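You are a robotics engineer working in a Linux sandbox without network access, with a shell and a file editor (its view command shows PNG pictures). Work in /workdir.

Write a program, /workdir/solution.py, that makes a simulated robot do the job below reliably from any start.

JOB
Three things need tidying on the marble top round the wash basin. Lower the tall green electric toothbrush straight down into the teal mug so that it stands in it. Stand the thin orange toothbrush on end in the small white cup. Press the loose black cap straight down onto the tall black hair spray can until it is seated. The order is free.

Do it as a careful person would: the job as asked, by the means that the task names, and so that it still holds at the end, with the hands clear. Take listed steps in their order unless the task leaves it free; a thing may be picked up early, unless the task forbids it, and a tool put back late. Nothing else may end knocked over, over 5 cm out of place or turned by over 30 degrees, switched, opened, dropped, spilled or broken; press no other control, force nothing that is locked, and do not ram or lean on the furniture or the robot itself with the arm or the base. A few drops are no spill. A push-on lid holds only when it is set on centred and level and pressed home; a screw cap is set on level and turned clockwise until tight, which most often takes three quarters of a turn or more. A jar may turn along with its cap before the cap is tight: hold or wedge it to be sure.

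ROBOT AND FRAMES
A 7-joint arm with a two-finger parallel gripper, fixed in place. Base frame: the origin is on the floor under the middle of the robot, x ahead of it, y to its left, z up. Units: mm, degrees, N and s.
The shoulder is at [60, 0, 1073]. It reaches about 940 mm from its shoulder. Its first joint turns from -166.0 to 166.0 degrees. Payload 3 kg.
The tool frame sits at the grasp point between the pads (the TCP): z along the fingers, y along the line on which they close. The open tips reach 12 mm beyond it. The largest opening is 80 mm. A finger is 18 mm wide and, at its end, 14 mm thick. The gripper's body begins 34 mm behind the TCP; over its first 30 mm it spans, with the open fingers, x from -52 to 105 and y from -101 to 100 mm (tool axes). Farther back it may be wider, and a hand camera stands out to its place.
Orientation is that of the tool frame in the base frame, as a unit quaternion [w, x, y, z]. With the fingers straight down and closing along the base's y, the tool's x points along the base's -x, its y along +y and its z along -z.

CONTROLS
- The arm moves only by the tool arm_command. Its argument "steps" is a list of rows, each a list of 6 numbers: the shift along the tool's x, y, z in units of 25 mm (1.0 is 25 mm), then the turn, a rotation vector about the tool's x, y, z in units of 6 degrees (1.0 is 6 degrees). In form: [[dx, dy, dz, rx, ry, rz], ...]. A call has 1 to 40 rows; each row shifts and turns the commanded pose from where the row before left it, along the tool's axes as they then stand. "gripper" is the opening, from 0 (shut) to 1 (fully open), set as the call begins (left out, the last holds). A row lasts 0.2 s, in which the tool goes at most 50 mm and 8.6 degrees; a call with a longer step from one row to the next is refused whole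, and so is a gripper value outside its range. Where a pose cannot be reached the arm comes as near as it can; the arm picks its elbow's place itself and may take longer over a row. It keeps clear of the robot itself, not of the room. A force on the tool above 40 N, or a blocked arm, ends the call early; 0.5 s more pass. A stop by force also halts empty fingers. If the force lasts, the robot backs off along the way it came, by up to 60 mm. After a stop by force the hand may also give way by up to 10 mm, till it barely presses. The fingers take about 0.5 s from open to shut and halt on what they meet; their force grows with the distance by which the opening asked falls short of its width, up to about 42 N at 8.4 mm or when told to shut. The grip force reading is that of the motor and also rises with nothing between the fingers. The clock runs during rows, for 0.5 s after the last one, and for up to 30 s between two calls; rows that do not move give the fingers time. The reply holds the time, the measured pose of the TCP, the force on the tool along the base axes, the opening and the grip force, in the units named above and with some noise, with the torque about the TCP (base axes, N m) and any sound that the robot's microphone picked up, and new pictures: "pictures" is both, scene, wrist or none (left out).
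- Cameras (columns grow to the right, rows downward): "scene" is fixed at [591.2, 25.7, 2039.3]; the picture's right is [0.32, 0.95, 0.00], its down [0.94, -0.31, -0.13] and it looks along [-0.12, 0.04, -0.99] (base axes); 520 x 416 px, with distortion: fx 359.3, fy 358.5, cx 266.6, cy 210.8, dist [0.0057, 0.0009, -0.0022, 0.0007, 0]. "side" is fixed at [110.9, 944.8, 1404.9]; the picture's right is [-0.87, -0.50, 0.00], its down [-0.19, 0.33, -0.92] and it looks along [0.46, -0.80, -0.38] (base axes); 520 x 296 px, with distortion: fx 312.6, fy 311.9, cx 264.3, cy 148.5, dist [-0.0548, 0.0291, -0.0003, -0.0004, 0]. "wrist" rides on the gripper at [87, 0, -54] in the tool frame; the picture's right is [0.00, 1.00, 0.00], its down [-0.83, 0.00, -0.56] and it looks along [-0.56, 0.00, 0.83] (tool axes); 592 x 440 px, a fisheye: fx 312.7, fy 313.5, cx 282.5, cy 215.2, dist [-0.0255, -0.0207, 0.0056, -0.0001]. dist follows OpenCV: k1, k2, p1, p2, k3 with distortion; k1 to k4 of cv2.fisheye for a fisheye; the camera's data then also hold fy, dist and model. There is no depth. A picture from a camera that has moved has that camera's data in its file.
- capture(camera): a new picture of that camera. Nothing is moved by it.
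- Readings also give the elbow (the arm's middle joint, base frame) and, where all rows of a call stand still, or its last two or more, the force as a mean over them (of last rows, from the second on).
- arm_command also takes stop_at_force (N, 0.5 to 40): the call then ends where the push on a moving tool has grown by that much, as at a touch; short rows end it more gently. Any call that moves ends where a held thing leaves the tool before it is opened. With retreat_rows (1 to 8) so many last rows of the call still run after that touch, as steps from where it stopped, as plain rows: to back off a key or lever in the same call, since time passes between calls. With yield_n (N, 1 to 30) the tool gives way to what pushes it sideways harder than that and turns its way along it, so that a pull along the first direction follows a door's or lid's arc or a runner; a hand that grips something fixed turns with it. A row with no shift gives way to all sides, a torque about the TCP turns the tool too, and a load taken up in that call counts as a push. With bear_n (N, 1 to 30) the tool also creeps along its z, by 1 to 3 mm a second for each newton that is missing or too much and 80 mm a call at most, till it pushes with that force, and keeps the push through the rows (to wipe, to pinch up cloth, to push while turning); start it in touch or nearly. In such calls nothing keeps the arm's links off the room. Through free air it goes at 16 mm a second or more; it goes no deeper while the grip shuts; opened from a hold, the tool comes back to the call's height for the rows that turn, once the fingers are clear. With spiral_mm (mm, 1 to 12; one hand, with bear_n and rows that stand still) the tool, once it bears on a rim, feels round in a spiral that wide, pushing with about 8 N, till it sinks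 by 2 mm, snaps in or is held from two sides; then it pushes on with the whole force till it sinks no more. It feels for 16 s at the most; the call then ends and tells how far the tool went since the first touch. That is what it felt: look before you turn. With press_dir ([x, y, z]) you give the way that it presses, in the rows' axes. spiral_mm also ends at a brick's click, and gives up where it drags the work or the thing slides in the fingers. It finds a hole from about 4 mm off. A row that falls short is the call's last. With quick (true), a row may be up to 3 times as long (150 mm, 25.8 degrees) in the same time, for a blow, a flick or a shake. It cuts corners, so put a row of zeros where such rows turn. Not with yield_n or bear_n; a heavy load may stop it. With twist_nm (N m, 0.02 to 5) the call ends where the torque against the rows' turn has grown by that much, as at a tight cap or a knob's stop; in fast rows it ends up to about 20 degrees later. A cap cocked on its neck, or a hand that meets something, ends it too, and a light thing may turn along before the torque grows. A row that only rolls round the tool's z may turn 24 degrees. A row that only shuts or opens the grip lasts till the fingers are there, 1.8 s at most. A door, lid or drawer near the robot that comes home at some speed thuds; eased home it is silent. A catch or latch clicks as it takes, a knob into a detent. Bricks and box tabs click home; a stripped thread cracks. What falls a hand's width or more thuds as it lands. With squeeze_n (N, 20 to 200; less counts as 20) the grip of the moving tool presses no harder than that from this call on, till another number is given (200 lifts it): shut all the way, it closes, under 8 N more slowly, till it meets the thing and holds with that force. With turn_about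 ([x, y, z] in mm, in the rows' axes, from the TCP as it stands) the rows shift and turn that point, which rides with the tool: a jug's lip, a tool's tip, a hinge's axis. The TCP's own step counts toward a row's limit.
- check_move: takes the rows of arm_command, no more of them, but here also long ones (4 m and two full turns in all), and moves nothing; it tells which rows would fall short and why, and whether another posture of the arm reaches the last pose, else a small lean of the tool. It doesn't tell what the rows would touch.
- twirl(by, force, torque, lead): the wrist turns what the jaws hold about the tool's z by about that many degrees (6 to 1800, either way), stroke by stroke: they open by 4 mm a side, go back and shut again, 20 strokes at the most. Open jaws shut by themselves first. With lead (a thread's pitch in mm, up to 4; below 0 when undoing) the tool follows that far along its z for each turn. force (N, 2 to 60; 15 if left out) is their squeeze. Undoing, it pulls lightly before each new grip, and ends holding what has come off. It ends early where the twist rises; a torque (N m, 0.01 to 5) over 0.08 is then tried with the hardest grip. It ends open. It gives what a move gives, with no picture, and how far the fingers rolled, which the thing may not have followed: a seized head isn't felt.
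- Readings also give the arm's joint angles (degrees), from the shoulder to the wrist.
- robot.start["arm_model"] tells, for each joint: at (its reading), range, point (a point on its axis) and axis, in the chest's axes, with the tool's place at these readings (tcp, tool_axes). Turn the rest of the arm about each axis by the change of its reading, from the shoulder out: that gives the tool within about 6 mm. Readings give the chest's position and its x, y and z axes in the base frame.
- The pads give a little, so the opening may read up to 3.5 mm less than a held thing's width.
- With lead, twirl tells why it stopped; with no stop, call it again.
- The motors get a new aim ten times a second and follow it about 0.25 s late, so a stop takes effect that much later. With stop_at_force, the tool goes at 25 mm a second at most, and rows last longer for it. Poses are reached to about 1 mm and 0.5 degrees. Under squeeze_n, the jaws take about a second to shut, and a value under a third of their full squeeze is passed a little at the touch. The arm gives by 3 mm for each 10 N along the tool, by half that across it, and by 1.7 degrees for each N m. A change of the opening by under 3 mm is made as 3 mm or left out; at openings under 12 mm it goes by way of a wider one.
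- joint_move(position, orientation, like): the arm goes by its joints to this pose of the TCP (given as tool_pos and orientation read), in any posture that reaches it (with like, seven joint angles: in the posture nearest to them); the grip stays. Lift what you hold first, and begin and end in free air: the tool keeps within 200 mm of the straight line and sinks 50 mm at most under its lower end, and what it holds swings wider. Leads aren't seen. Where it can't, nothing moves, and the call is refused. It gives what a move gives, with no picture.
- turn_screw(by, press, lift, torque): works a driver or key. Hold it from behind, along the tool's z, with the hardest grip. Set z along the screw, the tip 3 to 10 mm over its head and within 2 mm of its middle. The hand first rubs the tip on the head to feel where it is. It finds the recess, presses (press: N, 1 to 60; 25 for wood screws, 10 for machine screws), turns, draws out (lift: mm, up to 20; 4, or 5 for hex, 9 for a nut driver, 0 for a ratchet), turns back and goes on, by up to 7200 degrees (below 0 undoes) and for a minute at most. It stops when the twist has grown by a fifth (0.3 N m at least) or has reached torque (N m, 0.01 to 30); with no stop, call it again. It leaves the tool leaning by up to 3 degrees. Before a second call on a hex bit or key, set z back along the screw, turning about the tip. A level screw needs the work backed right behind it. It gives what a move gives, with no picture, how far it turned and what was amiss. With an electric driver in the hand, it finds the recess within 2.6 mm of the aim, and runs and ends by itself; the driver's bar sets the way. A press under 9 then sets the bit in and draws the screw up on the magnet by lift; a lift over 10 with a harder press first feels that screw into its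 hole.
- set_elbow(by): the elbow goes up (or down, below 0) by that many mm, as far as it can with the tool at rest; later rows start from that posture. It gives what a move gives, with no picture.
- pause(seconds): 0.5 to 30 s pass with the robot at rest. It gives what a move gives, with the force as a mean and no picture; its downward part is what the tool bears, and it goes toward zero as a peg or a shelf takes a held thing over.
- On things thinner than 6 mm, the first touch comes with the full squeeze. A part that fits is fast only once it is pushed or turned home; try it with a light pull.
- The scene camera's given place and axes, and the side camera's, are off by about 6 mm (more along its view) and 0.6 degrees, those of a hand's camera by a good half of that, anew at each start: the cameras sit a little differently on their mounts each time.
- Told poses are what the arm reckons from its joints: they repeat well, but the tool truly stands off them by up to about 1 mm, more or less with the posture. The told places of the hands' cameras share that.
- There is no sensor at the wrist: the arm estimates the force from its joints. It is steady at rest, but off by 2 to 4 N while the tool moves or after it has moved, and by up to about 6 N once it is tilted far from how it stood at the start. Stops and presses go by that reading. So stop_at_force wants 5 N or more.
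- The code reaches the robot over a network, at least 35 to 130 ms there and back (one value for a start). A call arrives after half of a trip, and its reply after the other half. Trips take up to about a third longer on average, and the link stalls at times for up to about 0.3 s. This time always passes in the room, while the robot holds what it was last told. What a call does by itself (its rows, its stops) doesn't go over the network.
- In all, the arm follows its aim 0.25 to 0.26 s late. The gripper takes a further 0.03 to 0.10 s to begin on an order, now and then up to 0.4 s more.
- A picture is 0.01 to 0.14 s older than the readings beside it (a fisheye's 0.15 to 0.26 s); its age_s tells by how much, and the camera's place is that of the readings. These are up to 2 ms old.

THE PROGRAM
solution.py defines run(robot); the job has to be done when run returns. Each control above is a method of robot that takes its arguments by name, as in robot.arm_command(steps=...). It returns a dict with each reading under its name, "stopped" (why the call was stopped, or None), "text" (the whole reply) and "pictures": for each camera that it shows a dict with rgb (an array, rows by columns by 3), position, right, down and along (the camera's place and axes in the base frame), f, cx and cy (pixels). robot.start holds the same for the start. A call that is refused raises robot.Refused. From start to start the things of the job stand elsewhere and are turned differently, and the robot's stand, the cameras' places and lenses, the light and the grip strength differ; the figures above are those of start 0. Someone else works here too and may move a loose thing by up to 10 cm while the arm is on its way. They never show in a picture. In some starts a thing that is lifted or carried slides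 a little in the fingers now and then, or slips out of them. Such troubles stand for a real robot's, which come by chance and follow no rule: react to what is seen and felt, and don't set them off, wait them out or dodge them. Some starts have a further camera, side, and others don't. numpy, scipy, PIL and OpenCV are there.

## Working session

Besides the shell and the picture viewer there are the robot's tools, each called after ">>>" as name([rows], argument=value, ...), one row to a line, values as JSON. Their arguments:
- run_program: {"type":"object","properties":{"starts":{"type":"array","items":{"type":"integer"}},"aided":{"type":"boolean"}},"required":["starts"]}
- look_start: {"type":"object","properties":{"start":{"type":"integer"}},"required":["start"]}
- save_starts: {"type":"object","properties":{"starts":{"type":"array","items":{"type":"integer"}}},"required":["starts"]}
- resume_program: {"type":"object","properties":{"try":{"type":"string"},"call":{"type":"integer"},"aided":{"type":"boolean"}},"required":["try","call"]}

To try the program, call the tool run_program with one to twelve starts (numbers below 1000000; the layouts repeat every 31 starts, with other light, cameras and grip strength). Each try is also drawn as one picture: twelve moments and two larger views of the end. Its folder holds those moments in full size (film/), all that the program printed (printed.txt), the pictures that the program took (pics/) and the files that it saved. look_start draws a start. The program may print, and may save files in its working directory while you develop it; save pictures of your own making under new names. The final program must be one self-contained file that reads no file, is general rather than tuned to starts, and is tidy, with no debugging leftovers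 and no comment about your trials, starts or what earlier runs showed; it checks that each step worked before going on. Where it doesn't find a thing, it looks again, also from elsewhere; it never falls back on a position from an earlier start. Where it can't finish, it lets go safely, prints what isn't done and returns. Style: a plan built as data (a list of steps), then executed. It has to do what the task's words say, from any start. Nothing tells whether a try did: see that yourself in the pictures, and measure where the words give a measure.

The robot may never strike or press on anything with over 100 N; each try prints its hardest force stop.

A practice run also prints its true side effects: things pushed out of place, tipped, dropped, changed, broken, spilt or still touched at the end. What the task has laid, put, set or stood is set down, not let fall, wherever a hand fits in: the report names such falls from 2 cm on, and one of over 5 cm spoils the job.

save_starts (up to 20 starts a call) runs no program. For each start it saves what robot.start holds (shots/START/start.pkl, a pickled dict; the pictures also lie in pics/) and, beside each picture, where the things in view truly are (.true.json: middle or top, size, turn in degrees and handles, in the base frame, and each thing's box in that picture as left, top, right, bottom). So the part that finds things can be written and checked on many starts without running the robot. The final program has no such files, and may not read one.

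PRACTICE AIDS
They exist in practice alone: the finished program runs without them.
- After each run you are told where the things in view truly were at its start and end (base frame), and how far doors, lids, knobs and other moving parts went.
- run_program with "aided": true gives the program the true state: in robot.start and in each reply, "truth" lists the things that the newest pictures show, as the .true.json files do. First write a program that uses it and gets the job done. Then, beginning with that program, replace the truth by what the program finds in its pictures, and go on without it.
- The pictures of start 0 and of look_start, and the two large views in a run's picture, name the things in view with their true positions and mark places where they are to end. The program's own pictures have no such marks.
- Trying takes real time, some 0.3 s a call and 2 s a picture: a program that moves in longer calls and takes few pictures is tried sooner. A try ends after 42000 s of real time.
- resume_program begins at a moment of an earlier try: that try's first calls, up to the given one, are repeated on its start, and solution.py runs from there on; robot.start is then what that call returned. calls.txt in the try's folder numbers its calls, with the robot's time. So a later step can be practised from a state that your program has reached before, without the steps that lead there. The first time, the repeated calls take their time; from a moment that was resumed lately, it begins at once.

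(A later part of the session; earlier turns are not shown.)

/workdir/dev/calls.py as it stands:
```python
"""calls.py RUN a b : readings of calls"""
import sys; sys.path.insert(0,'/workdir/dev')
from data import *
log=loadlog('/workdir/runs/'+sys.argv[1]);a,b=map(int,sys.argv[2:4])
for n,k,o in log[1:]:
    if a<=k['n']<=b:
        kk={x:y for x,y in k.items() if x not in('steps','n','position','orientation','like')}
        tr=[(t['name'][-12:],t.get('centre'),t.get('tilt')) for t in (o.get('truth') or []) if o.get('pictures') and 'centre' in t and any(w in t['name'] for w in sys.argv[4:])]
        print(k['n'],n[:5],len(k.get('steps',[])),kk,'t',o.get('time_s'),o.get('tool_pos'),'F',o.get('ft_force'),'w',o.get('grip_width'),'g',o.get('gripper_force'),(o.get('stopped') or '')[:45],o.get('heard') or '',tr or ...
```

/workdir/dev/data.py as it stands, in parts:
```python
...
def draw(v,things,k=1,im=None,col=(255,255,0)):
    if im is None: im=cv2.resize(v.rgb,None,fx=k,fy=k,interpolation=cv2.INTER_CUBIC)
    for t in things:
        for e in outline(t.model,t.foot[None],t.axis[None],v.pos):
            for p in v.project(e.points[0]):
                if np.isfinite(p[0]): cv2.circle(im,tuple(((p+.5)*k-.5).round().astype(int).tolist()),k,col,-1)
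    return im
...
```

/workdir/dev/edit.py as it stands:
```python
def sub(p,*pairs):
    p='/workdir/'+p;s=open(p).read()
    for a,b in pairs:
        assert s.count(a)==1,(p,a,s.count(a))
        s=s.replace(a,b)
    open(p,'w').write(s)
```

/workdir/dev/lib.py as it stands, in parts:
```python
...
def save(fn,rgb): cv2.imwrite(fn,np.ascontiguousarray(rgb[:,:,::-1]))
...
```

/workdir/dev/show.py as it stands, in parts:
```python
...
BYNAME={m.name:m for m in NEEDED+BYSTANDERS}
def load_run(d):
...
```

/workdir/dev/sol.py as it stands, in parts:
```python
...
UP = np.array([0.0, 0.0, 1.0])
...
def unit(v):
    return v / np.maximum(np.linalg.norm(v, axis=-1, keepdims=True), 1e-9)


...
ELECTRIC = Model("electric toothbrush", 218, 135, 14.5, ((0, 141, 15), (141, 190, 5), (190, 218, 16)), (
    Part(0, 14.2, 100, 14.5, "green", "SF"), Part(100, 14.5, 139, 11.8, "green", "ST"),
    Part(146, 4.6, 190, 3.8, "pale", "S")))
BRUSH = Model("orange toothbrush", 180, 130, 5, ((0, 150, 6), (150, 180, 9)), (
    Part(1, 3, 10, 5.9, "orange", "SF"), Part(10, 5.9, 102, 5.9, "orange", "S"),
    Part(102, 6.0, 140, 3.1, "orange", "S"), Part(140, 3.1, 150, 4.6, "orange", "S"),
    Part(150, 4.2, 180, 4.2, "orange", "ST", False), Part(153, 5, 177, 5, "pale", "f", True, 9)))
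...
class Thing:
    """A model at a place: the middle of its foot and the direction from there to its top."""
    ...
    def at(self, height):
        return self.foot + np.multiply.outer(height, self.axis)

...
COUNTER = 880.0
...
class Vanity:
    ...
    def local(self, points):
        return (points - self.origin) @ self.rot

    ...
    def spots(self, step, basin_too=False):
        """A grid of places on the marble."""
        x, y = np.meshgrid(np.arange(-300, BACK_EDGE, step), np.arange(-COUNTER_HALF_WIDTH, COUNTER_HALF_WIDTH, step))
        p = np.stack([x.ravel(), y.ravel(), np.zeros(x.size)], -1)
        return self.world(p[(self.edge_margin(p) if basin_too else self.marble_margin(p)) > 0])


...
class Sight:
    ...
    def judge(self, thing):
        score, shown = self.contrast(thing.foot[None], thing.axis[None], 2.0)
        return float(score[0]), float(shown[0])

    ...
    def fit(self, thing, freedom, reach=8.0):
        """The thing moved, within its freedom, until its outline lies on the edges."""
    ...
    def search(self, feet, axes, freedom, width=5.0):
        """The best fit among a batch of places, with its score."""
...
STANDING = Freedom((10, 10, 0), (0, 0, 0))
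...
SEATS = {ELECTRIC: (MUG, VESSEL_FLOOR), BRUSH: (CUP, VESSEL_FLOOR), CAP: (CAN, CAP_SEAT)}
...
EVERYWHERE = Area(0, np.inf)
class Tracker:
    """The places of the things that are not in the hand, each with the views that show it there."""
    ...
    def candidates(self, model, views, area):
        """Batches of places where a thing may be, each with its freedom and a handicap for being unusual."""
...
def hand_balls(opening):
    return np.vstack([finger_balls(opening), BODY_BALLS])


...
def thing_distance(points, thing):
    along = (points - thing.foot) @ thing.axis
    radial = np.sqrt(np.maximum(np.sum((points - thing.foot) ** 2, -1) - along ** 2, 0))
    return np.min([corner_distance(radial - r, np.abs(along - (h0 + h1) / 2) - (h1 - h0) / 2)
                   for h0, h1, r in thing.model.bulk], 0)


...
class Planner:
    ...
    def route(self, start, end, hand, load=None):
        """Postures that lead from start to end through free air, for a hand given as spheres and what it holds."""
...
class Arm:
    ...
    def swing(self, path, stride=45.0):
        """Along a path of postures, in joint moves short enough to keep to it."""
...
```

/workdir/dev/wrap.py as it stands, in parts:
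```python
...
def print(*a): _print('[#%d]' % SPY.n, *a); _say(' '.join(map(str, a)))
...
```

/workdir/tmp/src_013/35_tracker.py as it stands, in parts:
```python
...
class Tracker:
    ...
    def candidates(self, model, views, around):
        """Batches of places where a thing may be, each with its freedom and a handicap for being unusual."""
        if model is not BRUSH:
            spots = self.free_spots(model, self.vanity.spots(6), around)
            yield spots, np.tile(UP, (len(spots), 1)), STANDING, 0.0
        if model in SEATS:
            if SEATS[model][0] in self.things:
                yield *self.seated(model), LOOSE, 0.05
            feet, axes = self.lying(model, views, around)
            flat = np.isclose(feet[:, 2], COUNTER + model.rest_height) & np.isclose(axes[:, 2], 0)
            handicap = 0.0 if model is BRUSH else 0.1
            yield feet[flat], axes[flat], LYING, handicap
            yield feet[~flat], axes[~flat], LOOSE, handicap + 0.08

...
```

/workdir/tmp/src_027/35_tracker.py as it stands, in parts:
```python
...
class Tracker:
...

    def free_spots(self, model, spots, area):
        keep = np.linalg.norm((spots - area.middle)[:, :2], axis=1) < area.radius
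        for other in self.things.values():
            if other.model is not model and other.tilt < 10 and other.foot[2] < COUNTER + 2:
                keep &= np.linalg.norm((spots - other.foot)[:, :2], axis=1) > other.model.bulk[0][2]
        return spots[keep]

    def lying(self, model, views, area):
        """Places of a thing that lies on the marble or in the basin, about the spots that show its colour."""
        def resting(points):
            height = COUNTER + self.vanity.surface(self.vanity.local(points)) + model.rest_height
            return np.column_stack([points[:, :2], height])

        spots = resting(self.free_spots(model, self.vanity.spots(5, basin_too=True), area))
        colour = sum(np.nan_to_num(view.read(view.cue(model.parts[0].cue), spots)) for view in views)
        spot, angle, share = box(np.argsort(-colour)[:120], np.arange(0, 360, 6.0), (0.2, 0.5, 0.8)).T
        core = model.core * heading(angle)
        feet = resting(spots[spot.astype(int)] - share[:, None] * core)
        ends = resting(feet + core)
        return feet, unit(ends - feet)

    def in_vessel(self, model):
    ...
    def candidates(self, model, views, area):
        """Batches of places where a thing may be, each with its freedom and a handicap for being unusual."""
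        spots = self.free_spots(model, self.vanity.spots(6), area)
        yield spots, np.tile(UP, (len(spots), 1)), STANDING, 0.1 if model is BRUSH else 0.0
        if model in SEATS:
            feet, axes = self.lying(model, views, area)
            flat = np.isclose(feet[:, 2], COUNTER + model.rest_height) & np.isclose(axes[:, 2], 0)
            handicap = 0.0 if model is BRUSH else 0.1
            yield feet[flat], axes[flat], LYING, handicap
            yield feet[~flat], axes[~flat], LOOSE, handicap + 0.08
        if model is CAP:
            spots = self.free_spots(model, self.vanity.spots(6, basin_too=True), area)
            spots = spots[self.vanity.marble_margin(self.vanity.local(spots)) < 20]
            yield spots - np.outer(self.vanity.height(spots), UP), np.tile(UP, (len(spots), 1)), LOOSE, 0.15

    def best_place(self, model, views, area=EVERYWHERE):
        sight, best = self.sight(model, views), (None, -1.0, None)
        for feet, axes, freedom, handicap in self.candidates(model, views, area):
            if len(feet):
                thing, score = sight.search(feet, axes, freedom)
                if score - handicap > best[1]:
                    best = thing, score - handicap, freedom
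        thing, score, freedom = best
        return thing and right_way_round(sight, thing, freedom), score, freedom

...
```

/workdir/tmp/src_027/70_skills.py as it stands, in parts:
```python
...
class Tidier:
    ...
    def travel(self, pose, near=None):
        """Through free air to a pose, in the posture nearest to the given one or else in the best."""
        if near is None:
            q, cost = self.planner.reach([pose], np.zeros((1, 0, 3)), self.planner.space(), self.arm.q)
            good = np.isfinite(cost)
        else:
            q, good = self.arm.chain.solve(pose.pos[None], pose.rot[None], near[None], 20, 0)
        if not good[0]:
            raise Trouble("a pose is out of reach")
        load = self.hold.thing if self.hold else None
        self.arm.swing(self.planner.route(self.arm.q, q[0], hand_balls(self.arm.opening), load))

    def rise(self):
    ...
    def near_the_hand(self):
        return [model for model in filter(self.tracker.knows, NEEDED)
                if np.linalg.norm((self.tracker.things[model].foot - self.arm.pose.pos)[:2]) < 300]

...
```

View /workdir/runs/027_start56/film.png

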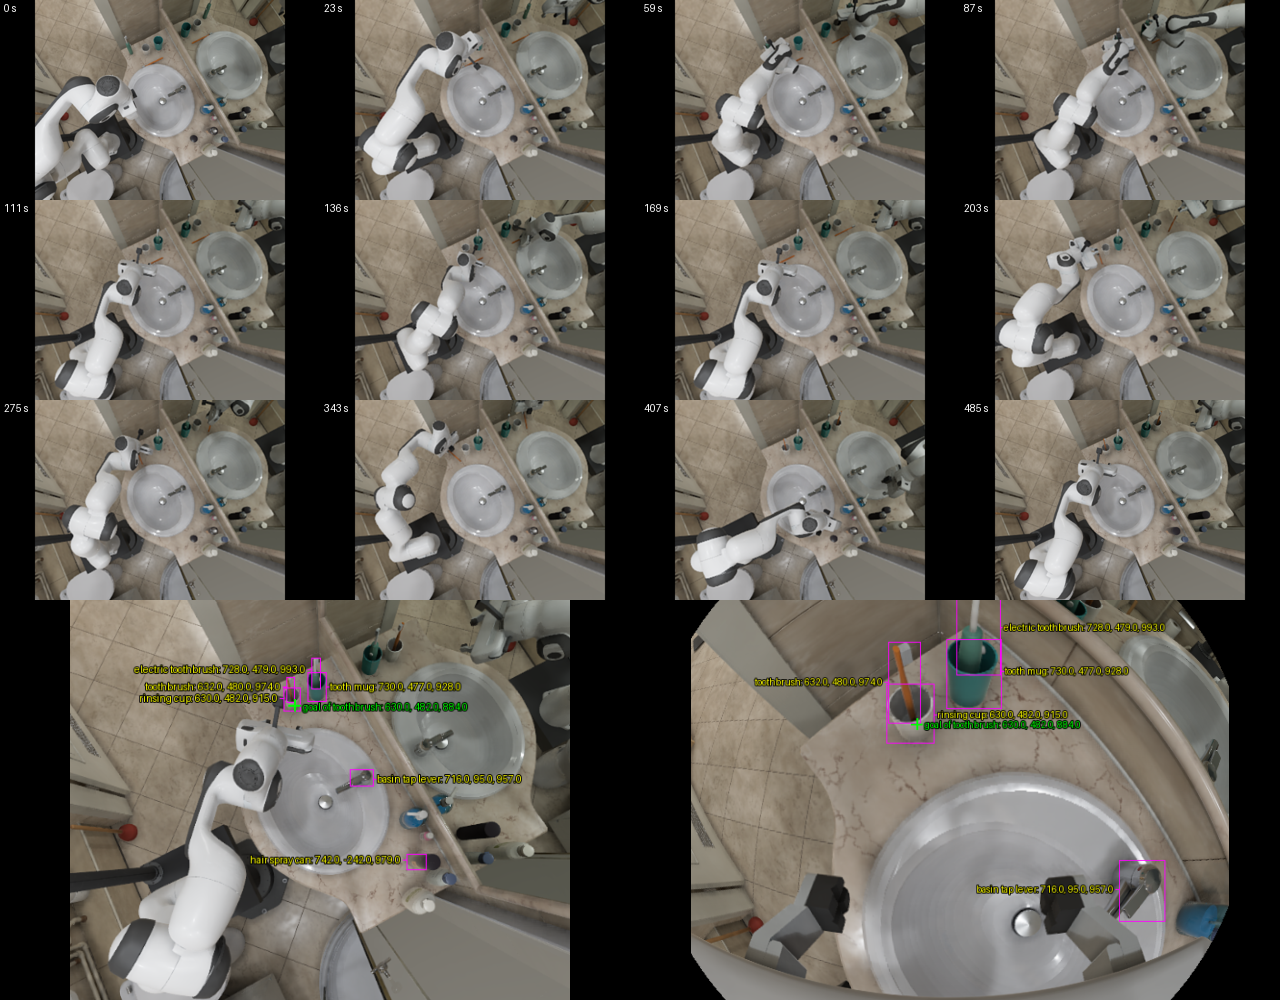

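```bash
cd /workdir && sed -n 1,80p dev/data.py; cat tmp/g3.py | head -30; python3 dev/calls.py 027_start56 102 115 toothbrush | grep pictures
```

```text
import sys; sys.path.insert(0,'/workdir/dev')
from lib import loadlog,log_truth,save,truth
import sol; from sol import *
np.set_printoptions(precision=2,suppress=True,linewidth=200)
SURVEYS=(1,2,7,8,9,12,14,16,19,20,23,27)
def pose_of(o): return Pose(np.array(o['tool_pos'],float),Rotation.from_quat(o['orientation'],scalar_first=True).as_matrix())
def views_of(log,eye):
    out=[]
    for n,k,o in log[1:]:
        if 'wrist' in (o.get('pictures') or {}) and 'tool_pos' in o:
            v=View(eye,o['pictures']['wrist'],pose_of(o),o['grip_width']);v.rgb=o['pictures']['wrist']['rgb'];v.n=k.get('n');v.reply=o;out.append(v)
    return out
def true_vanity(T,dx=-160):
    yaw=round((T['rinsing cup']['yaw']%360)-180);tap=np.array(T['basin tap lever']['centre'])
    return Vanity(*(tap+turn([0,0,yaw])@[dx,10,0])[:2],yaw)
def grid(ims,n):
    ims=list(ims)
    while len(ims)%n: ims.append(np.zeros_like(ims[0]))
    return np.vstack([np.hstack(ims[i:i+n]) for i in range(0,len(ims),n)])
NAMES={'electric toothbrush':ELECTRIC,'toothbrush':BRUSH,'tooth mug':MUG,'rinsing cup':CUP,'hair spray can':CAN,'hair spray can cap':CAP,'shower gel bottle':GEL}
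def true_things(T):
    out={}
    for n,m in NAMES.items():
        if n not in T: continue
        t=T[n];c=np.array(t.get('top',t.get('centre')),float)
        if m is BRUSH: a=heading(float(t['yaw']));out[m]=Thing(m,np.array([*c[:2],885])-90*a,a)
        else: out[m]=Thing(m,np.array([*c[:2],880]),UP)
    for n,m in (('shampoo flip cap',SHAMPOO),('soap dispenser pump',SOAP)):
        if n in T: out[m]=Thing(m,np.array([*T[n]['centre'][:2],880.]),UP)
    return out
def draw(v,things,k=1,im=None,col=(255,255,0)):
    if im is None: im=cv2.resize(v.rgb,None,fx=k,fy=k,interpolation=cv2.INTER_CUBIC)
    for t in things:
        for e in outline(t.model,t.foot[None],t.axis[None],v.pos):
            for p in v.project(e.points[0]):
                if np.isfinite(p[0]): cv2.circle(im,tuple(((p+.5)*k-.5).round().astype(int).tolist()),k,col,-1)
    return im
import lib
def layout(s):
    T=truth(s);import glob,pickle
    for f in sorted(glob.glob('/workdir/runs/*_start*/log.pkl')):
        if int(f.split('start')[1].split('/')[0])%31==s and 'basin tap lever' not in T and int(f.split('runs/')[1][:3])>=7:
            for n,k,o in pickle.load(open(f,'rb'))[:12]: T.update({t['name']:t for t in o.get('truth',[])})
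    th=true_things(T)
    cupT=T['rinsing cup'];yaw=round((cupT['yaw']%360)-180);R=turn([0,0,yaw])
    if 'basin tap lever' not in T: return None
    van=true_vanity(T);c=th[CUP].foot
    for m,d in ((MUG,(100,-5)),(CAP,(0,-730)),(GEL,(44,-830)),(SHAMPOO,(148,-802)),(SOAP,(179,-597)),(ROSE,(185,-668))):
        if m not in th or m is SOAP: th[m]=Thing(m,c+R@[*d,0],UP)
    return van,th
def true_now(o):
    """things of a reply whose true pose is plain: upright, or the toothbrush lying flat"""
    out={}
    for t in o.get('truth') or []:
        m=NAMES.get(t['name'])
        if m is None or 'centre' not in t or m is GEL: continue
        c=np.array(t['centre'],float)
        if m is BRUSH:
            if t.get('tilt',0)==0 and c[2]<892: a=heading(float(t['yaw']));out[m]=Thing(m,np.array([*c[:2],885])-90*a,a)
        elif t.get('tilt',0)<=1:
            z=t['foot_top_z'][0] if 'foot_top_z' in t else 880
            out[m]=Thing(m,np.array([*c[:2],z]),UP)
    return out
"""false alarms of is_elsewhere on all close views; detection of moves along the toothbrush"""
import sys,glob,re,time; sys.path.insert(0,'/workdir/dev')
from show import *
part=int(sys.argv[1]);r=np.random.default_rng(part)
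LAST={'mug':MUG,'cup':CUP,'can':CAN,'cap':CAP}
for d in sorted(glob.glob('/workdir/runs/02[1234]_*')+glob.glob('/workdir/runs/017_*'))[part::2]:
    d=d.split('/')[-1];L=open(f'/workdir/runs/{d}/trace.txt').read().splitlines();ns=[]
    for l in L:
        m=re.match(r'#(\d+) follow True (\w+) c=\[(.*?)\] tilt=(\d+).*?ERR=\[(.*?)\] truetilt=(\S+)',l)
        if m: ns.append((int(m[1]),m[2],np.array(m[3].split(),float),np.linalg.norm(np.array(m[5].split(),float)[:2])))
    log,V,van=load_run(d)
    for n,name,c,e in ns:
        v=V[n];ts=[t for t in v.things.values() if t.model.name.endswith(name) and t.model in NEEDED]
        if not ts: continue
        t=min(ts,key=lambda t:np.linalg.norm(t.at(t.model.height/2)-c));m=t.model
        free=IN_VESSEL if m in(BRUSH,ELECTRIC) and not t.is_lying and t.foot[2]>882 else LOOSE if 3<t.tilt<87 or 93<t.tilt<177 else LYING if t.is_lying else STANDING
        def go(t):
            tr=Tracker(van);tr.things=dict(v.things);tr.things[m]=t;tr.evidence[m]=([],free);return tr.follow(m,v,True),tr.things[m]
        t0=time.process_time();ok,_=go(t);out=f'{d} {n} {m.name} e{e:.0f} ok={ok} {time.process_time()-t0:.1f}s'
        if e<6 and r.random()<0.5:
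            if t.is_lying: way=t.axis*r.choice([-1,1])
            else: way=unit((t.foot-v.pos)*[1,1,0])*r.choice([-1,1])
            dist=r.uniform(40,100);ok2,t2=go(t.shifted(dist*(turn(UP*r.uniform(-8,8))@way)))
            out+=f' MOVED {dist:.0f} dir{np.sign(way@(t.axis if t.is_lying else t.foot-v.pos)):+.0f} h{np.linalg.norm(v.tool.pos-t.at(m.height/2)):.0f} caught={not ok2}'
        print(out,flush=True)
102 arm_c 2 {'pictures': 'wrist'} t 203.8 [542.8, 409.4, 1112.5] F [-0.1, 1.8, 1.3] w 0.0 g 23.6   [('c toothbrush', [728.0, 479.0, 993.0], 0), ('toothbrush', [551.0, 408.0, 970.0], 91)]
109 arm_c 2 {'pictures': 'wrist'} t 213.1 [573.0, 356.6, 1179.9] F [0.3, -0.4, -1.6] w 80.0 g 0.1   [('c toothbrush', [728.0, 479.0, 993.0], 0), ('toothbrush', [552.0, 408.0, 970.0], 90)]
115 arm_c 2 {'pictures': 'wrist'} t 222.6 [533.8, 296.0, 1169.9] F [0.2, -0.1, 1.2] w 80.0 g 0.0   [('c toothbrush', [728.0, 479.0, 993.0], 0), ('toothbrush', [552.0, 408.0, 970.0], 90)]
```

```bash
cd /workdir && sed -n 1,25p dev/show.py; export OMP_NUM_THREADS=1; cat > tmp/z2.py <<'P'
import sys; sys.path.insert(0,'/workdir/dev')
from show import *
log,V,van=load_run('027_start56')
vs=[V[109],V[115]];tr=Tracker(van);tr.things={m:t for m,t in V[125].things.items() if m is not BRUSH}
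print([v.pos for v in vs])
sight=tr.sight(BRUSH,vs);ims=[None,None]
for (feet,axes,fr,h),col in zip(tr.candidates(BRUSH,vs,EVERYWHERE),((0,255,0),(255,255,0),(255,0,255))):
    t,s=sight.search(feet,axes,fr);print(t.middle,t.tilt,s,h,[tr.sight(BRUSH,[v]).judge(t) for v in vs])
    ims=[draw(v,[t],1,im,col) for v,im in zip(vs,ims)]
t=Thing(BRUSH,np.array([552,408,880.]),UP);t=sight.fit(t,STANDING);print(t.middle,sight.judge(t))
save('/workdir/tmp/a.png',np.hstack(ims)) if 0 else cv2.imwrite('/workdir/tmp/a.png',np.hstack(ims)[:,:,::-1])
P
python3 tmp/z2.py
```

```text
import sys,pickle; sys.path.insert(0,'/workdir/dev')
from data import *
BYNAME={m.name:m for m in NEEDED+BYSTANDERS}
def load_run(d):
    log=loadlog('/workdir/runs/'+d);S={s[0]:s for s in pickle.load(open(f'/workdir/runs/{d}/state.pkl','rb'))}
    eye=Eye();last=S[max(S)];eye.mount_error,eye.white=last[3],last[4]
    V={v.n:v for v in views_of(log,eye)}
    for n,v in V.items():
        v.things={};v.hold=None
        if n in S:
            v.things={BYNAME[k]:Thing(BYNAME[k],*x) for k,x in S[n][1].items()}
            if S[n][2]: v.hold=Thing(BYNAME[S[n][2][0]],*S[n][2][1:]);v.load=v.hold.carried_by(v.tool)
    return log,V,Vanity(*last[5])
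if __name__=='__main__':
    args=[a for a in sys.argv[1:] if a!='-r'];ims=[]
    for run,spec in zip(args[::2],args[1::2]+[None]):
        log,V,van=load_run(run)
        if not spec: print(list(V));sys.exit()
        ns=[n for a in spec.split(',') for n in V if int(a.split('-')[0])<=n<=int(a.split('-')[-1])];print(run,ns)
        for n in ns[:12]:
            v=V[n];im=draw(v,[] if '-r' in sys.argv else [t for m,t in v.things.items() if m in NEEDED])
            if v.load and '-r' not in sys.argv: draw(v,[v.load],im=im,col=(255,0,255))
            cv2.putText(im,run.split('start')[1]+':'+str(n),(5,25),0,.8,(255,60,60),2);ims.append(im)
    im=grid(ims,min(len(ims),2 if len(ims)==4 else 3 if len(ims)<10 else 4));k=min(1,1500/im.shape[1]);save('/workdir/tmp/a.png',cv2.resize(im,None,fx=k,fy=k,interpolation=cv2.INTER_AREA))
[array([ 490.04,  327.91, 1234.41]), array([ 548.48,  314.15, 1270.46])]
[553.49 409.78 970.  ] 0.0 0.7705056284807327 0.1 [(0.8217034507903562, 0.6328154701799988), (0.7081064384519148, 0.5192178613551489)]
[606.99 478.55 885.  ] 90.0 0.705123551913699 0.0 [(0.9616493892626486, 0.5), (0.4485977145647495, 0.5)]
[554.34 410.26 894.63] 81.82200790233809 0.2552003308804727 0.08 [(0.009621359213138088, 1.0), (0.5007793025478072, 1.0)]
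[553.49 409.79 970.  ] (0.7703583182418486, 1.1521119363917922)
```

View /workdir/tmp/a.png

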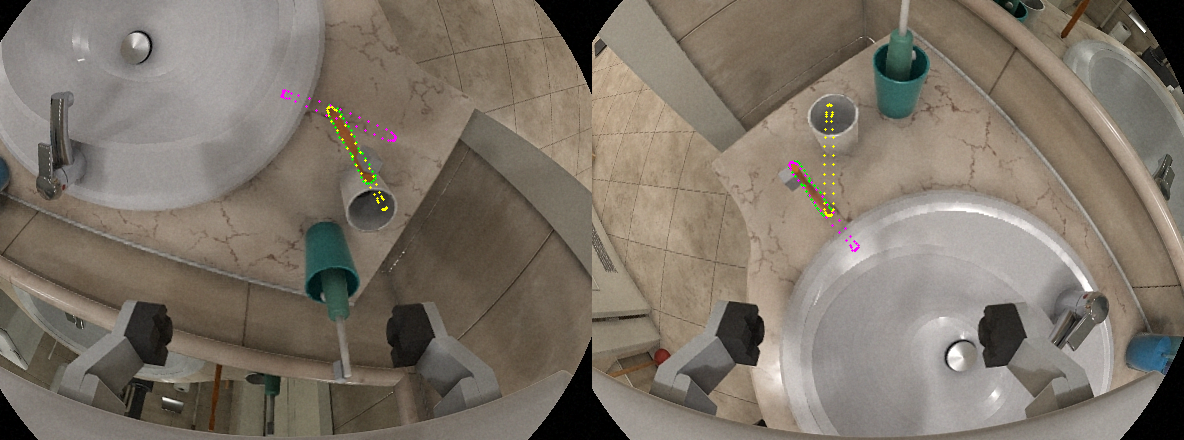

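```bash
cd /workdir && export OMP_NUM_THREADS=1 OPENBLAS_NUM_THREADS=1; cat > tmp/z3.py <<'P'
"""standing vs lying for two-view searches of both toothbrushes"""
import sys,glob,re; sys.path.insert(0,'/workdir/dev')
from show import *
part=int(sys.argv[1]);TN={BRUSH:'toothbrush',ELECTRIC:'electric toothbrush'}
for d in sorted(sum((glob.glob(f'/workdir/runs/{p}_*') for p in ('014','017','021','022','025','026','027')),[]))[part::2]:
    d=d.split('/')[-1]
    try: log,V,van=load_run(d)
    except Exception as e: continue
    ns=list(V);cases=[]
    for a,b in zip(ns,ns[1:]):
        pa,pb=van.local(V[a].tool.pos),van.local(V[b].tool.pos)
        if np.linalg.norm(pa-[20,250,300])<25 and np.linalg.norm(pb-[-20,190,290])<25: cases.append((a,b))
    for a,b in cases:
        T={t['name']:t for n in (a,b) for t in V[n].reply.get('truth') or [] if 'centre' in t}
        later=[n for n in ns if n>b and V[n].things]
        if not later: continue
        for m in (BRUSH,ELECTRIC):
            if TN[m] not in T: continue
            c=np.array(T[TN[m]]['centre']);th=V[later[0]].things
            if SEATS[m][0] in th and np.linalg.norm((th[SEATS[m][0]].foot-c)[:2])<50 and c[2]>930: continue
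            state='stand' if c[2]>950 else 'lie'
            if m is ELECTRIC and state=='stand' and (a,b)!=cases[0] and 0: continue
            tr=Tracker(van);tr.things={k:t for k,t in th.items() if k is not m};vs=[V[a],V[b]];sight=tr.sight(m,vs);out=[]
            for feet,axes,fr,h in tr.candidates(m,vs,EVERYWHERE):
                if not len(feet): out.append('-');continue
                t,s=sight.search(feet,axes,fr);per=[tr.sight(m,[v]).judge(t) for v in vs]
                gap=min(thing_distance(t.at(np.linspace(0,m.height,10)),o).min() for o in tr.things.values())
                out.append(f'{s:.2f} [{per[0][0]:.2f}/{per[0][1]:.1f} {per[1][0]:.2f}/{per[1][1]:.1f}] e{np.linalg.norm(t.middle-c):.0f} g{gap:.0f}')
            print(d,b,m.name[:4],state,' | '.join(out),flush=True)
P
(python3 tmp/z3.py 0 > tmp/z3_0.txt & python3 tmp/z3.py 1 > tmp/z3_1.txt; wait); cat tmp/z3_?.txt | wc -l; cat tmp/z3_?.txt | python3 -c "
import sys,re
rows=[]
for l in sys.stdin:
    h=l.split();p=l.split('|');s=[float(re.search(r'(-?\d\.\d\d) \[',x)[1]) if '[' in x else -1 for x in p]
    m=s[0]-max(s[1:]) if h[3]=='stand' else max(s[1:])-s[0]
    rows.append((h[2],h[3],m,l.strip()))
for k in sorted(set(r[:2] for r in rows)):
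    R=sorted([r for r in rows if r[:2]==k],key=lambda r:r[2]);print(k,len(R))
    for r in R[:5]: print('   %.2f'%r[2],r[3])
"
```

```text
287
('elec', 'lie') 66
   0.66 026_start46 50 elec lie 0.34 [0.22/1.0 0.46/0.9] e133 g111 | 1.00 [1.00/1.0 1.00/1.0] e1 g100 | 0.37 [0.37/1.0 0.37/1.0] e139 g92
   0.68 026_start50 128 elec lie 0.31 [0.25/0.9 0.37/1.0] e95 g50 | 0.99 [0.99/0.9 0.98/1.0] e3 g10 | 0.45 [0.46/1.0 0.43/1.0] e34 g13
   0.71 026_start50 99 elec lie 0.14 [0.01/0.9 0.32/0.6] e104 g85 | 0.42 [0.40/0.7 0.44/0.7] e158 g-14 | 0.85 [0.86/1.0 0.84/1.0] e6 g74
   0.72 026_start49 54 elec lie 0.25 [0.19/1.0 0.31/1.0] e131 g54 | 0.97 [0.97/1.0 0.96/1.0] e2 g39 | -
   0.74 026_start48 47 elec lie 0.11 [0.13/0.8 0.09/0.7] e427 g9 | - | 0.85 [0.85/1.0 0.85/1.0] e4 g212
('elec', 'stand') 18
   0.02 025_start32 192 elec stand 0.33 [0.09/0.5 0.54/0.5] e69 g598 | 0.31 [0.20/0.6 0.38/1.0] e149 g540 | 0.03 [0.01/0.4 0.06/0.5] e616 g-20
   0.05 025_start42 233 elec stand 0.32 [0.23/0.7 0.39/0.8] e9 g558 | 0.27 [0.22/0.7 0.30/1.0] e149 g540 | 0.02 [-0.00/0.5 0.03/0.6] e550 g-12
   0.12 027_start60 204 elec stand 0.42 [0.44/1.0 0.40/1.0] e4 g553 | 0.30 [0.42/1.0 0.17/1.0] e197 g586 | -
   0.26 017_start19 46 elec stand 0.77 [0.77/1.0 0.78/0.9] e1 g70 | 0.51 [0.78/0.5 0.27/0.5] e136 g-10 | 0.19 [0.07/1.0 0.31/1.0] e86 g16
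   0.29 026_start48 82 elec stand 0.61 [0.53/0.3 0.62/0.7] e0 g64 | 0.32 [0.19/0.2 0.33/0.9] e139 g61 | 0.26 [0.06/0.5 0.36/0.9] e95 g61
('oran', 'lie') 198
   0.18 022_start23 86 oran lie 0.00 [0.00/0.0 0.00/0.5] e967 g203 | 0.15 [0.00/0.0 0.33/0.5] e884 g348 | 0.18 [0.15/1.0 0.22/0.7] e966 g101
   0.51 022_start24 87 oran lie 0.33 [0.69/0.5 0.04/0.4] e73 g113 | 0.62 [0.63/0.7 0.61/0.7] e98 g-4 | 0.84 [0.85/1.0 0.83/1.0] e5 g42
   0.57 025_start37 145 oran lie 0.33 [0.64/0.5 0.06/0.6] e97 g164 | 0.90 [0.91/1.0 0.90/1.0] e31 g120 | 0.88 [0.88/1.0 0.89/1.0] e6 g118
   0.58 017_start23 433 oran lie 0.31 [0.28/0.6 0.35/0.6] e106 g38 | 0.89 [0.94/0.7 0.84/0.6] e28 g26 | 0.17 [0.15/1.0 0.21/0.7] e501 g95
   0.59 025_start38 179 oran lie 0.25 [0.25/1.0 0.26/1.0] e112 g152 | 0.84 [0.83/1.0 0.85/1.0] e6 g82 | 0.42 [0.45/1.0 0.39/1.0] e90 g101
('oran', 'stand') 5
   0.06 027_start56 115 oran stand 0.77 [0.82/0.6 0.71/0.5] e2 g76 | 0.71 [0.96/0.5 0.45/0.5] e123 g-5 | 0.26 [0.01/1.0 0.50/1.0] e75 g43
   0.12 027_start60 204 oran stand 0.55 [0.56/1.0 0.54/0.9] e7 g571 | 0.43 [-0.03/1.0 0.89/1.0] e114 g556 | -
   0.15 025_start32 192 oran stand 0.55 [0.52/0.9 0.58/1.0] e11 g568 | 0.40 [-0.04/1.0 0.85/1.0] e156 g595 | 0.15 [0.15/1.0 0.14/1.0] e499 g58
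   0.15 025_start42 233 oran stand 0.55 [0.50/0.9 0.60/1.0] e11 g571 | 0.40 [-0.04/1.0 0.85/1.0] e153 g593 | 0.15 [0.15/1.0 0.15/1.0] e504 g54
   0.21 014_start8 118 oran stand 0.79 [0.85/0.7 0.70/0.5] e5 g61 | 0.58 [1.00/0.5 0.29/0.7] e124 g-5 | 0.21 [0.03/0.9 0.39/0.9] e73 g5
```

```bash
cd /workdir && export OMP_NUM_THREADS=1 OPENBLAS_NUM_THREADS=1; cat > tmp/e.py <<'P'
import sys; sys.path.insert(0,'/workdir/dev')
from edit import sub
sub('src/35_tracker.py',
 ("""    def free_spots(self, model, spots, area):
        keep = np.linalg.norm((spots - area.middle)[:, :2], axis=1) < area.radius
        for other in self.things.values():
            if other.model is not model and other.tilt < 10 and other.foot[2] < COUNTER + 2:
                keep &= np.linalg.norm((spots - other.foot)[:, :2], axis=1) > other.model.bulk[0][2]
        return spots[keep]
""","""    def is_vacant(self, model, points, slack=0.0):
        \"\"\"For each point, whether it lies outside the footprints of the other things that stand on the marble.\"\"\"
        vacant = np.ones(points.shape[:-1], bool)
        for other in self.things.values():
            if other.model is not model and other.tilt < 10 and other.foot[2] < COUNTER + 2:
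                vacant &= np.linalg.norm((points - other.foot)[..., :2], axis=-1) > other.model.bulk[0][2] - slack
        return vacant

    def free_spots(self, model, spots, area):
        return spots[self.is_vacant(model, spots) & (np.linalg.norm((spots - area.middle)[:, :2], axis=1) < area.radius)]
"""),
 ("""        ends = resting(feet + core)
        return feet, unit(ends - feet)
""","""        axes = unit(resting(feet + core) - feet)
        vacant = self.is_vacant(model, np.linspace(feet, feet + model.height * axes, 10), slack=12).all(0)
        return feet[vacant], axes[vacant]
"""),
 ("STANDING, 0.1 if model is BRUSH else 0.0","STANDING, 0.0"))
sub('src/70_skills.py',
 ("""        self.arm.swing(self.planner.route(self.arm.q, q[0], hand_balls(self.arm.opening), load))
""","""        path = self.planner.route(self.arm.q, q[0], hand_balls(self.arm.opening), load)
        try:
            self.arm.swing(path)
        except Trouble:
            self.tracker.doubted |= set(self.near_the_hand())
            raise
"""))
P
python3 tmp/e.py; sed -i 's/        return spots\[self.is_vacant(model, spots) \& (np.linalg.norm((spots - area.middle)\[:, :2\], axis=1) < area.radius)\]/        inside = np.linalg.norm((spots - area.middle)[:, :2], axis=1) < area.radius\n        return spots[inside \& self.is_vacant(model, spots)]/' src/35_tracker.py; ./build.sh dev; cp tmp/z3_0.txt tmp/z3_0.old; cp tmp/z3_1.txt tmp/z3_1.old
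(python3 tmp/z3.py 0 > tmp/z3_0.txt & python3 tmp/z3.py 1 > tmp/z3_1.txt; wait); diff <(cat tmp/z3_?.old | cut -d'|' -f1,2) <(cat tmp/z3_?.txt | cut -d'|' -f1,2) | grep '^[<>]' | grep -v 'elec stand' | sort -k2,4 -s | cut -c1-130 | head -40
```

```text
< 014_start8 118 oran stand 0.79 [0.85/0.7 0.70/0.5] e5 g61 | 0.58 [1.00/0.5 0.29/0.7] e124 g-5 
> 014_start8 118 oran stand 0.79 [0.85/0.7 0.70/0.5] e5 g61 | 0.57 [1.00/0.5 0.28/0.7] e124 g-5 
< 026_start50 99 elec lie 0.14 [0.01/0.9 0.32/0.6] e104 g85 | 0.42 [0.40/0.7 0.44/0.7] e158 g-14 
> 026_start50 99 elec lie 0.14 [0.01/0.9 0.32/0.6] e104 g85 | 0.42 [0.41/0.7 0.43/0.7] e156 g-13 
< 027_start56 115 oran stand 0.77 [0.82/0.6 0.71/0.5] e2 g76 | 0.71 [0.96/0.5 0.45/0.5] e123 g-5 
> 027_start56 115 oran stand 0.77 [0.82/0.6 0.71/0.5] e2 g76 | 0.70 [0.96/0.5 0.44/0.5] e123 g-5 
```

```bash
cd /workdir && awk '{n=substr($1,2)+0} n>=46 && n<=100 || $1!~/^#/' runs/027_start54/trace.txt | cut -c1-190 | head -32; python3 dev/holds.py 027; python3 dev/caps.py 027 | tail -14
```

```text
#54  search all score 0.87 mug c=[729.  533.4 927.5] tilt=0 b=0 ERR=[-1.   0.4  0. ] truetilt=None ERR=[-1.   0.4 -0.5] truetilt=0
#54 seated electric toothbrush 1.06 toothbrush c=[728.2 532.2 993.2] tilt=2 b=-118 ERR=[-2.8 -0.8  0.2] truetilt=0
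#54 transfer orange toothbrush None
#54 restage (array([-124.,  266.,    8.]), array([0.7, 0.7, 0. ]))
#54 drag [-78. -13.   0.]
#59 follow True toothbrush c=[593.1 605.8 885. ] tilt=90 b=-174 ERR=[-1.9  0.8 -4. ] truetilt=0 [0.94 0.46]
stand the orange toothbrush in the cup: the orange toothbrush lies otherwise than it seemed
#60 transfer orange toothbrush cost 2.5 w32
#66 follow True toothbrush c=[592.4 605.1 885. ] tilt=90 b=-174 ERR=[-2.6  0.1 -4. ] truetilt=0 [0.86 0.94]
#68 follow True toothbrush c=[592.5 605.1 885. ] tilt=90 b=-174 ERR=[-2.5  0.1 -4. ] truetilt=0 [0.72 0.62]
#70 follow True toothbrush c=[592.8 605.1 885. ] tilt=90 b=-174 ERR=[-2.2  0.1 -4. ] truetilt=0 [0.44 0.35]
#74 held s=120.8 slant=70.3 w=12.0 lost=0.00/2236 toothbrush c=[592.8 605.7 954.8] tilt=90 b=-174 ERR=[-2.2 -0.3 -4.2] truetilt=0
#78 joint_move stop=the held thing left the tool; the commanded pose is now the measured one heard=thud, thud F=[2.7, -3.5, -1.6] at [541.0, 555.8, 1166.9] w=0.0
stand the orange toothbrush in the cup: the arm was stopped on its way (the held thing left the tool; the commanded pose is now the measured one)
stand the orange toothbrush in the cup: the orange toothbrush slipped out of the fingers
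#89  search all score 0.88 mug c=[729.1 533.3 927.5] tilt=0 b=0 ERR=[-0.9  0.3  0. ] truetilt=None ERR=[-0.9  0.3 -0.5] truetilt=0
#89 seated electric toothbrush 1.07 toothbrush c=[728.1 532.  993.2] tilt=1 b=-119 ERR=[-2.9 -1.   0.2] truetilt=0
#89  search all score 0.79 cup c=[631.3 539.8 915. ] tilt=0 b=0 ERR=[-0.7  0.8  0. ] truetilt=None ERR=[-0.7  0.8  0. ] truetilt=0
#89  search all score 0.83 toothbrush c=[617.6 498.9 885. ] tilt=90 b=-56 ERR=[-3.4 -1.1 -1. ] truetilt=90
#89 transfer orange toothbrush None
#89 restage None
#89 drag [-39. -13.   0.]
#94 follow True toothbrush c=[618.1 499.6 885. ] tilt=90 b=-56 ERR=[-2.9 -0.4 -1. ] truetilt=90 [0.84 0.93]
#96 follow True toothbrush c=[618.6 500.  885. ] tilt=90 b=-56 ERR=[-2.4  0.  -1. ] truetilt=90 [0.81 0.9 ]
#98 follow True toothbrush c=[618.5 501.4 885. ] tilt=90 b=-56 ERR=[-2.5  1.4 -1. ] truetilt=90 [0.79 0.88]
#99 arm_command stop=stopped in row 12: the force on the tool changed by as much as was asked; the commanded pose now lies on the r heard=None F=[1.8, -0.8, 2.4] at [628.1, 491.6, 907.5] w=0
done: stand the electric toothbrush in the mug
done: stand the orange toothbrush in the cup
done: press the cap onto the spray can
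027_start53 electric #27 w26 slid [-4.  0.  0.] #35 z+169 w25
027_start54 brush #71 w12 OUT #78 joint z+314..272 t+12
027_start56 brush #94 w12 OUT #101 joint z+187..217 t+12
027_start58 electric #30 w26 slid [-23.   0.   4.] #33 z+70 w23
027_start61 electric #27 w26 slid [-41.   1.   6.] #30 z+42 w8
027_start62 electric #27 w26 slid [-14.   0.   2.] #30 z+71 w25
[('brush', 15), ('brush out', 2), ('cap', 12), ('electric', 15), ('electric slid', 4)]
027_start51 143 tilt28 servo [ 0.26 -0.5 ] canerr [0.5 2. ] holderr [-0.2  0.8] true [0.96 0.7 ] 1.2 snap 6
027_start52 139 tilt22 servo [-0.47  0.01] canerr [-0.09  0.35] holderr [0.67 0.08] true [-1.22  0.28] 1.3 snap 5
027_start53 141 tilt22 servo [-0.33 -0.33] canerr [-0.06  0.08] holderr [-0.5  -0.03] true [ 0.1  -0.22] 0.2 snap 6
027_start54 173 tilt22 servo [0.48 0.7 ] canerr [-0.5  0.1] holderr [-0.  -0.1] true [-0.02  0.9 ] 0.9 snap 4
027_start55 118 tilt22 servo [-0.52 -0.44] canerr [-0.37 -0.45] holderr [ 0.97 -0.6 ] true [-1.85 -0.29] 1.9 snap 6
027_start56 206 tilt22 servo [-0.68 -0.05] canerr [-0.17  1.29] holderr [0.59 1.38] true [-1.43 -0.14] 1.4 snap 6
027_start57 140 tilt22 servo [0.27 0.38] canerr [-0.4  0.3] holderr [ 0.6 -0.1] true [-0.73  0.79] 1.1 snap 5
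027_start58 179 tilt28 servo [0.19 0.28] canerr [-1.29 -0.18] holderr [-1.81 -0.49] true [0.71 0.59] 0.9 snap 5
027_start59 145 tilt1 servo [0.22 0.04] canerr [-0.09 -1.44] holderr [ 0.1  -0.17] true [ 0.04 -1.23] 1.2 snap 4
027_start60 148 tilt22 servo [-0.11  0.6 ] canerr [-1.2 -0.6] holderr [-0.5  0.6] true [-0.81 -0.6 ] 1.0 snap 6
027_start61 178 tilt22 servo [ 0.02 -0.04] canerr [-0.97 -0.27] holderr [-0.2  -0.03] true [-0.75 -0.28] 0.8 snap 33
027_start62 143 tilt22 servo [-0.6  -0.32] canerr [0.33 0.55] holderr [0.84 0.62] true [-1.11 -0.4 ] 1.2 snap 7
12 mean [-0.11  0.03 -0.36  0.14  0.05  0.16 -0.51  0.01] sd [0.38 0.38 0.54 0.85 0.74 0.55 0.83 0.62]
```

```bash
cd /workdir && export OMP_NUM_THREADS=1 OPENBLAS_NUM_THREADS=1; cat > tmp/e.py <<'P'
import sys; sys.path.insert(0,'/workdir/dev')
from edit import sub
sub('src/35_tracker.py',
 ("""        axes = unit(resting(feet + core) - feet)
        vacant = self.is_vacant(model, np.linspace(feet, feet + model.height * axes, 10), slack=12).all(0)
        return feet[vacant], axes[vacant]
""","""        return feet, unit(resting(feet + core) - feet)
"""),
 ("""                thing, score = sight.search(feet, axes, freedom)
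                if score - handicap > best[1]:
""","""                thing, score = sight.search(feet, axes, freedom)
                if not self.is_vacant(model, thing.at(np.linspace(0, model.height, 12)), slack=10).all():
                    handicap += 0.25
                if score - handicap > best[1]:
"""),
 ("""        vacant = np.ones(points.shape[:-1], bool)
""","""        vacant = np.ones(len(points), bool)
"""),
 ("(points - other.foot)[..., :2], axis=-1)","(points - other.foot)[:, :2], axis=1)"))
P
python3 tmp/e.py; ./build.sh dev; cat > tmp/z4.py <<'P'
"""how often true places of things would count as not vacant"""
import sys,glob,pickle; sys.path.insert(0,'/workdir/dev')
from show import *
worst={}
for d in sorted(glob.glob('/workdir/runs/0[12]*_start*/state.pkl')):
    for n,th,*_ in pickle.load(open(d,'rb')):
        T={BYNAME[k]:Thing(BYNAME[k],*x) for k,x in th.items() if k in BYNAME}
        for m,t in T.items():
            if m in SEATS and t.foot[2]>882 and not t.is_lying: continue
            for o in T.values():
                if o.model is not m and o.tilt<10 and o.foot[2]<882:
                    g=np.linalg.norm((t.at(np.linspace(0,m.height,12))-o.foot)[:,:2],axis=1).min()-o.model.bulk[0][2]
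                    if g<-3: worst[d.split('/')[3],m.name,o.model.name]=(round(g),n)
for k,v in worst.items(): print(k,v)
P
python3 tmp/z4.py | head -40; cat >> tmp/z2.py <<'P'
print(tr.best_place(BRUSH,vs))
P
python3 tmp/z2.py | tail -1 | cut -c1-50,600-900
```

```text
('012_start0', 'white cup', 'orange toothbrush') (-4, 89)
('012_start0', 'orange toothbrush', 'white cup') (-29, 89)
('012_start1', 'white cup', 'orange toothbrush') (-5, 117)
('012_start1', 'orange toothbrush', 'white cup') (-29, 117)
('012_start2', 'orange toothbrush', 'white cup') (-18, 94)
('013_start10', 'orange toothbrush', 'white cup') (-28, 196)
('013_start11', 'teal mug', 'electric toothbrush') (-10, 175)
('013_start11', 'electric toothbrush', 'teal mug') (-30, 175)
('013_start11', 'orange toothbrush', 'white cup') (-22, 175)
('013_start4', 'orange toothbrush', 'white cup') (-24, 102)
('013_start5', 'orange toothbrush', 'white cup') (-24, 170)
('013_start6', 'orange toothbrush', 'white cup') (-26, 152)
('013_start7', 'orange toothbrush', 'white cup') (-25, 175)
('013_start8', 'orange toothbrush', 'white cup') (-16, 173)
('013_start9', 'orange toothbrush', 'white cup') (-28, 180)
('014_start8', 'orange toothbrush', 'white cup') (-22, 200)
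('025_start34', 'electric toothbrush', 'white cup') (-25, 49)
('027_start56', 'orange toothbrush', 'white cup') (-15, 125)
(Thing(model=Model(name='orange toothbrush', heighing=True, proud=9))), foot=array([553.49, 409.78, 880.  ]), axis=array([0., 0., 1.])), 0.7705056284807327, Freedom(shift=(10, 10, 0), turn=(0, 0, 0)))
```

```bash
cd /workdir && cat > tmp/e.py <<'P'
import sys; sys.path.insert(0,'/workdir/dev')
from edit import sub
sub('src/35_tracker.py',
 ("""the other things that stand on the marble.\"\"\"""","""the other things that stand about.\"\"\""""),
 ("if other.model is not model and other.tilt < 10 and other.foot[2] < COUNTER + 2:","if other.model is not model and other.model not in self.delivered and other.tilt < 10:"))
P
python3 tmp/e.py; ./build.sh dev
```

```text
(no output)
```

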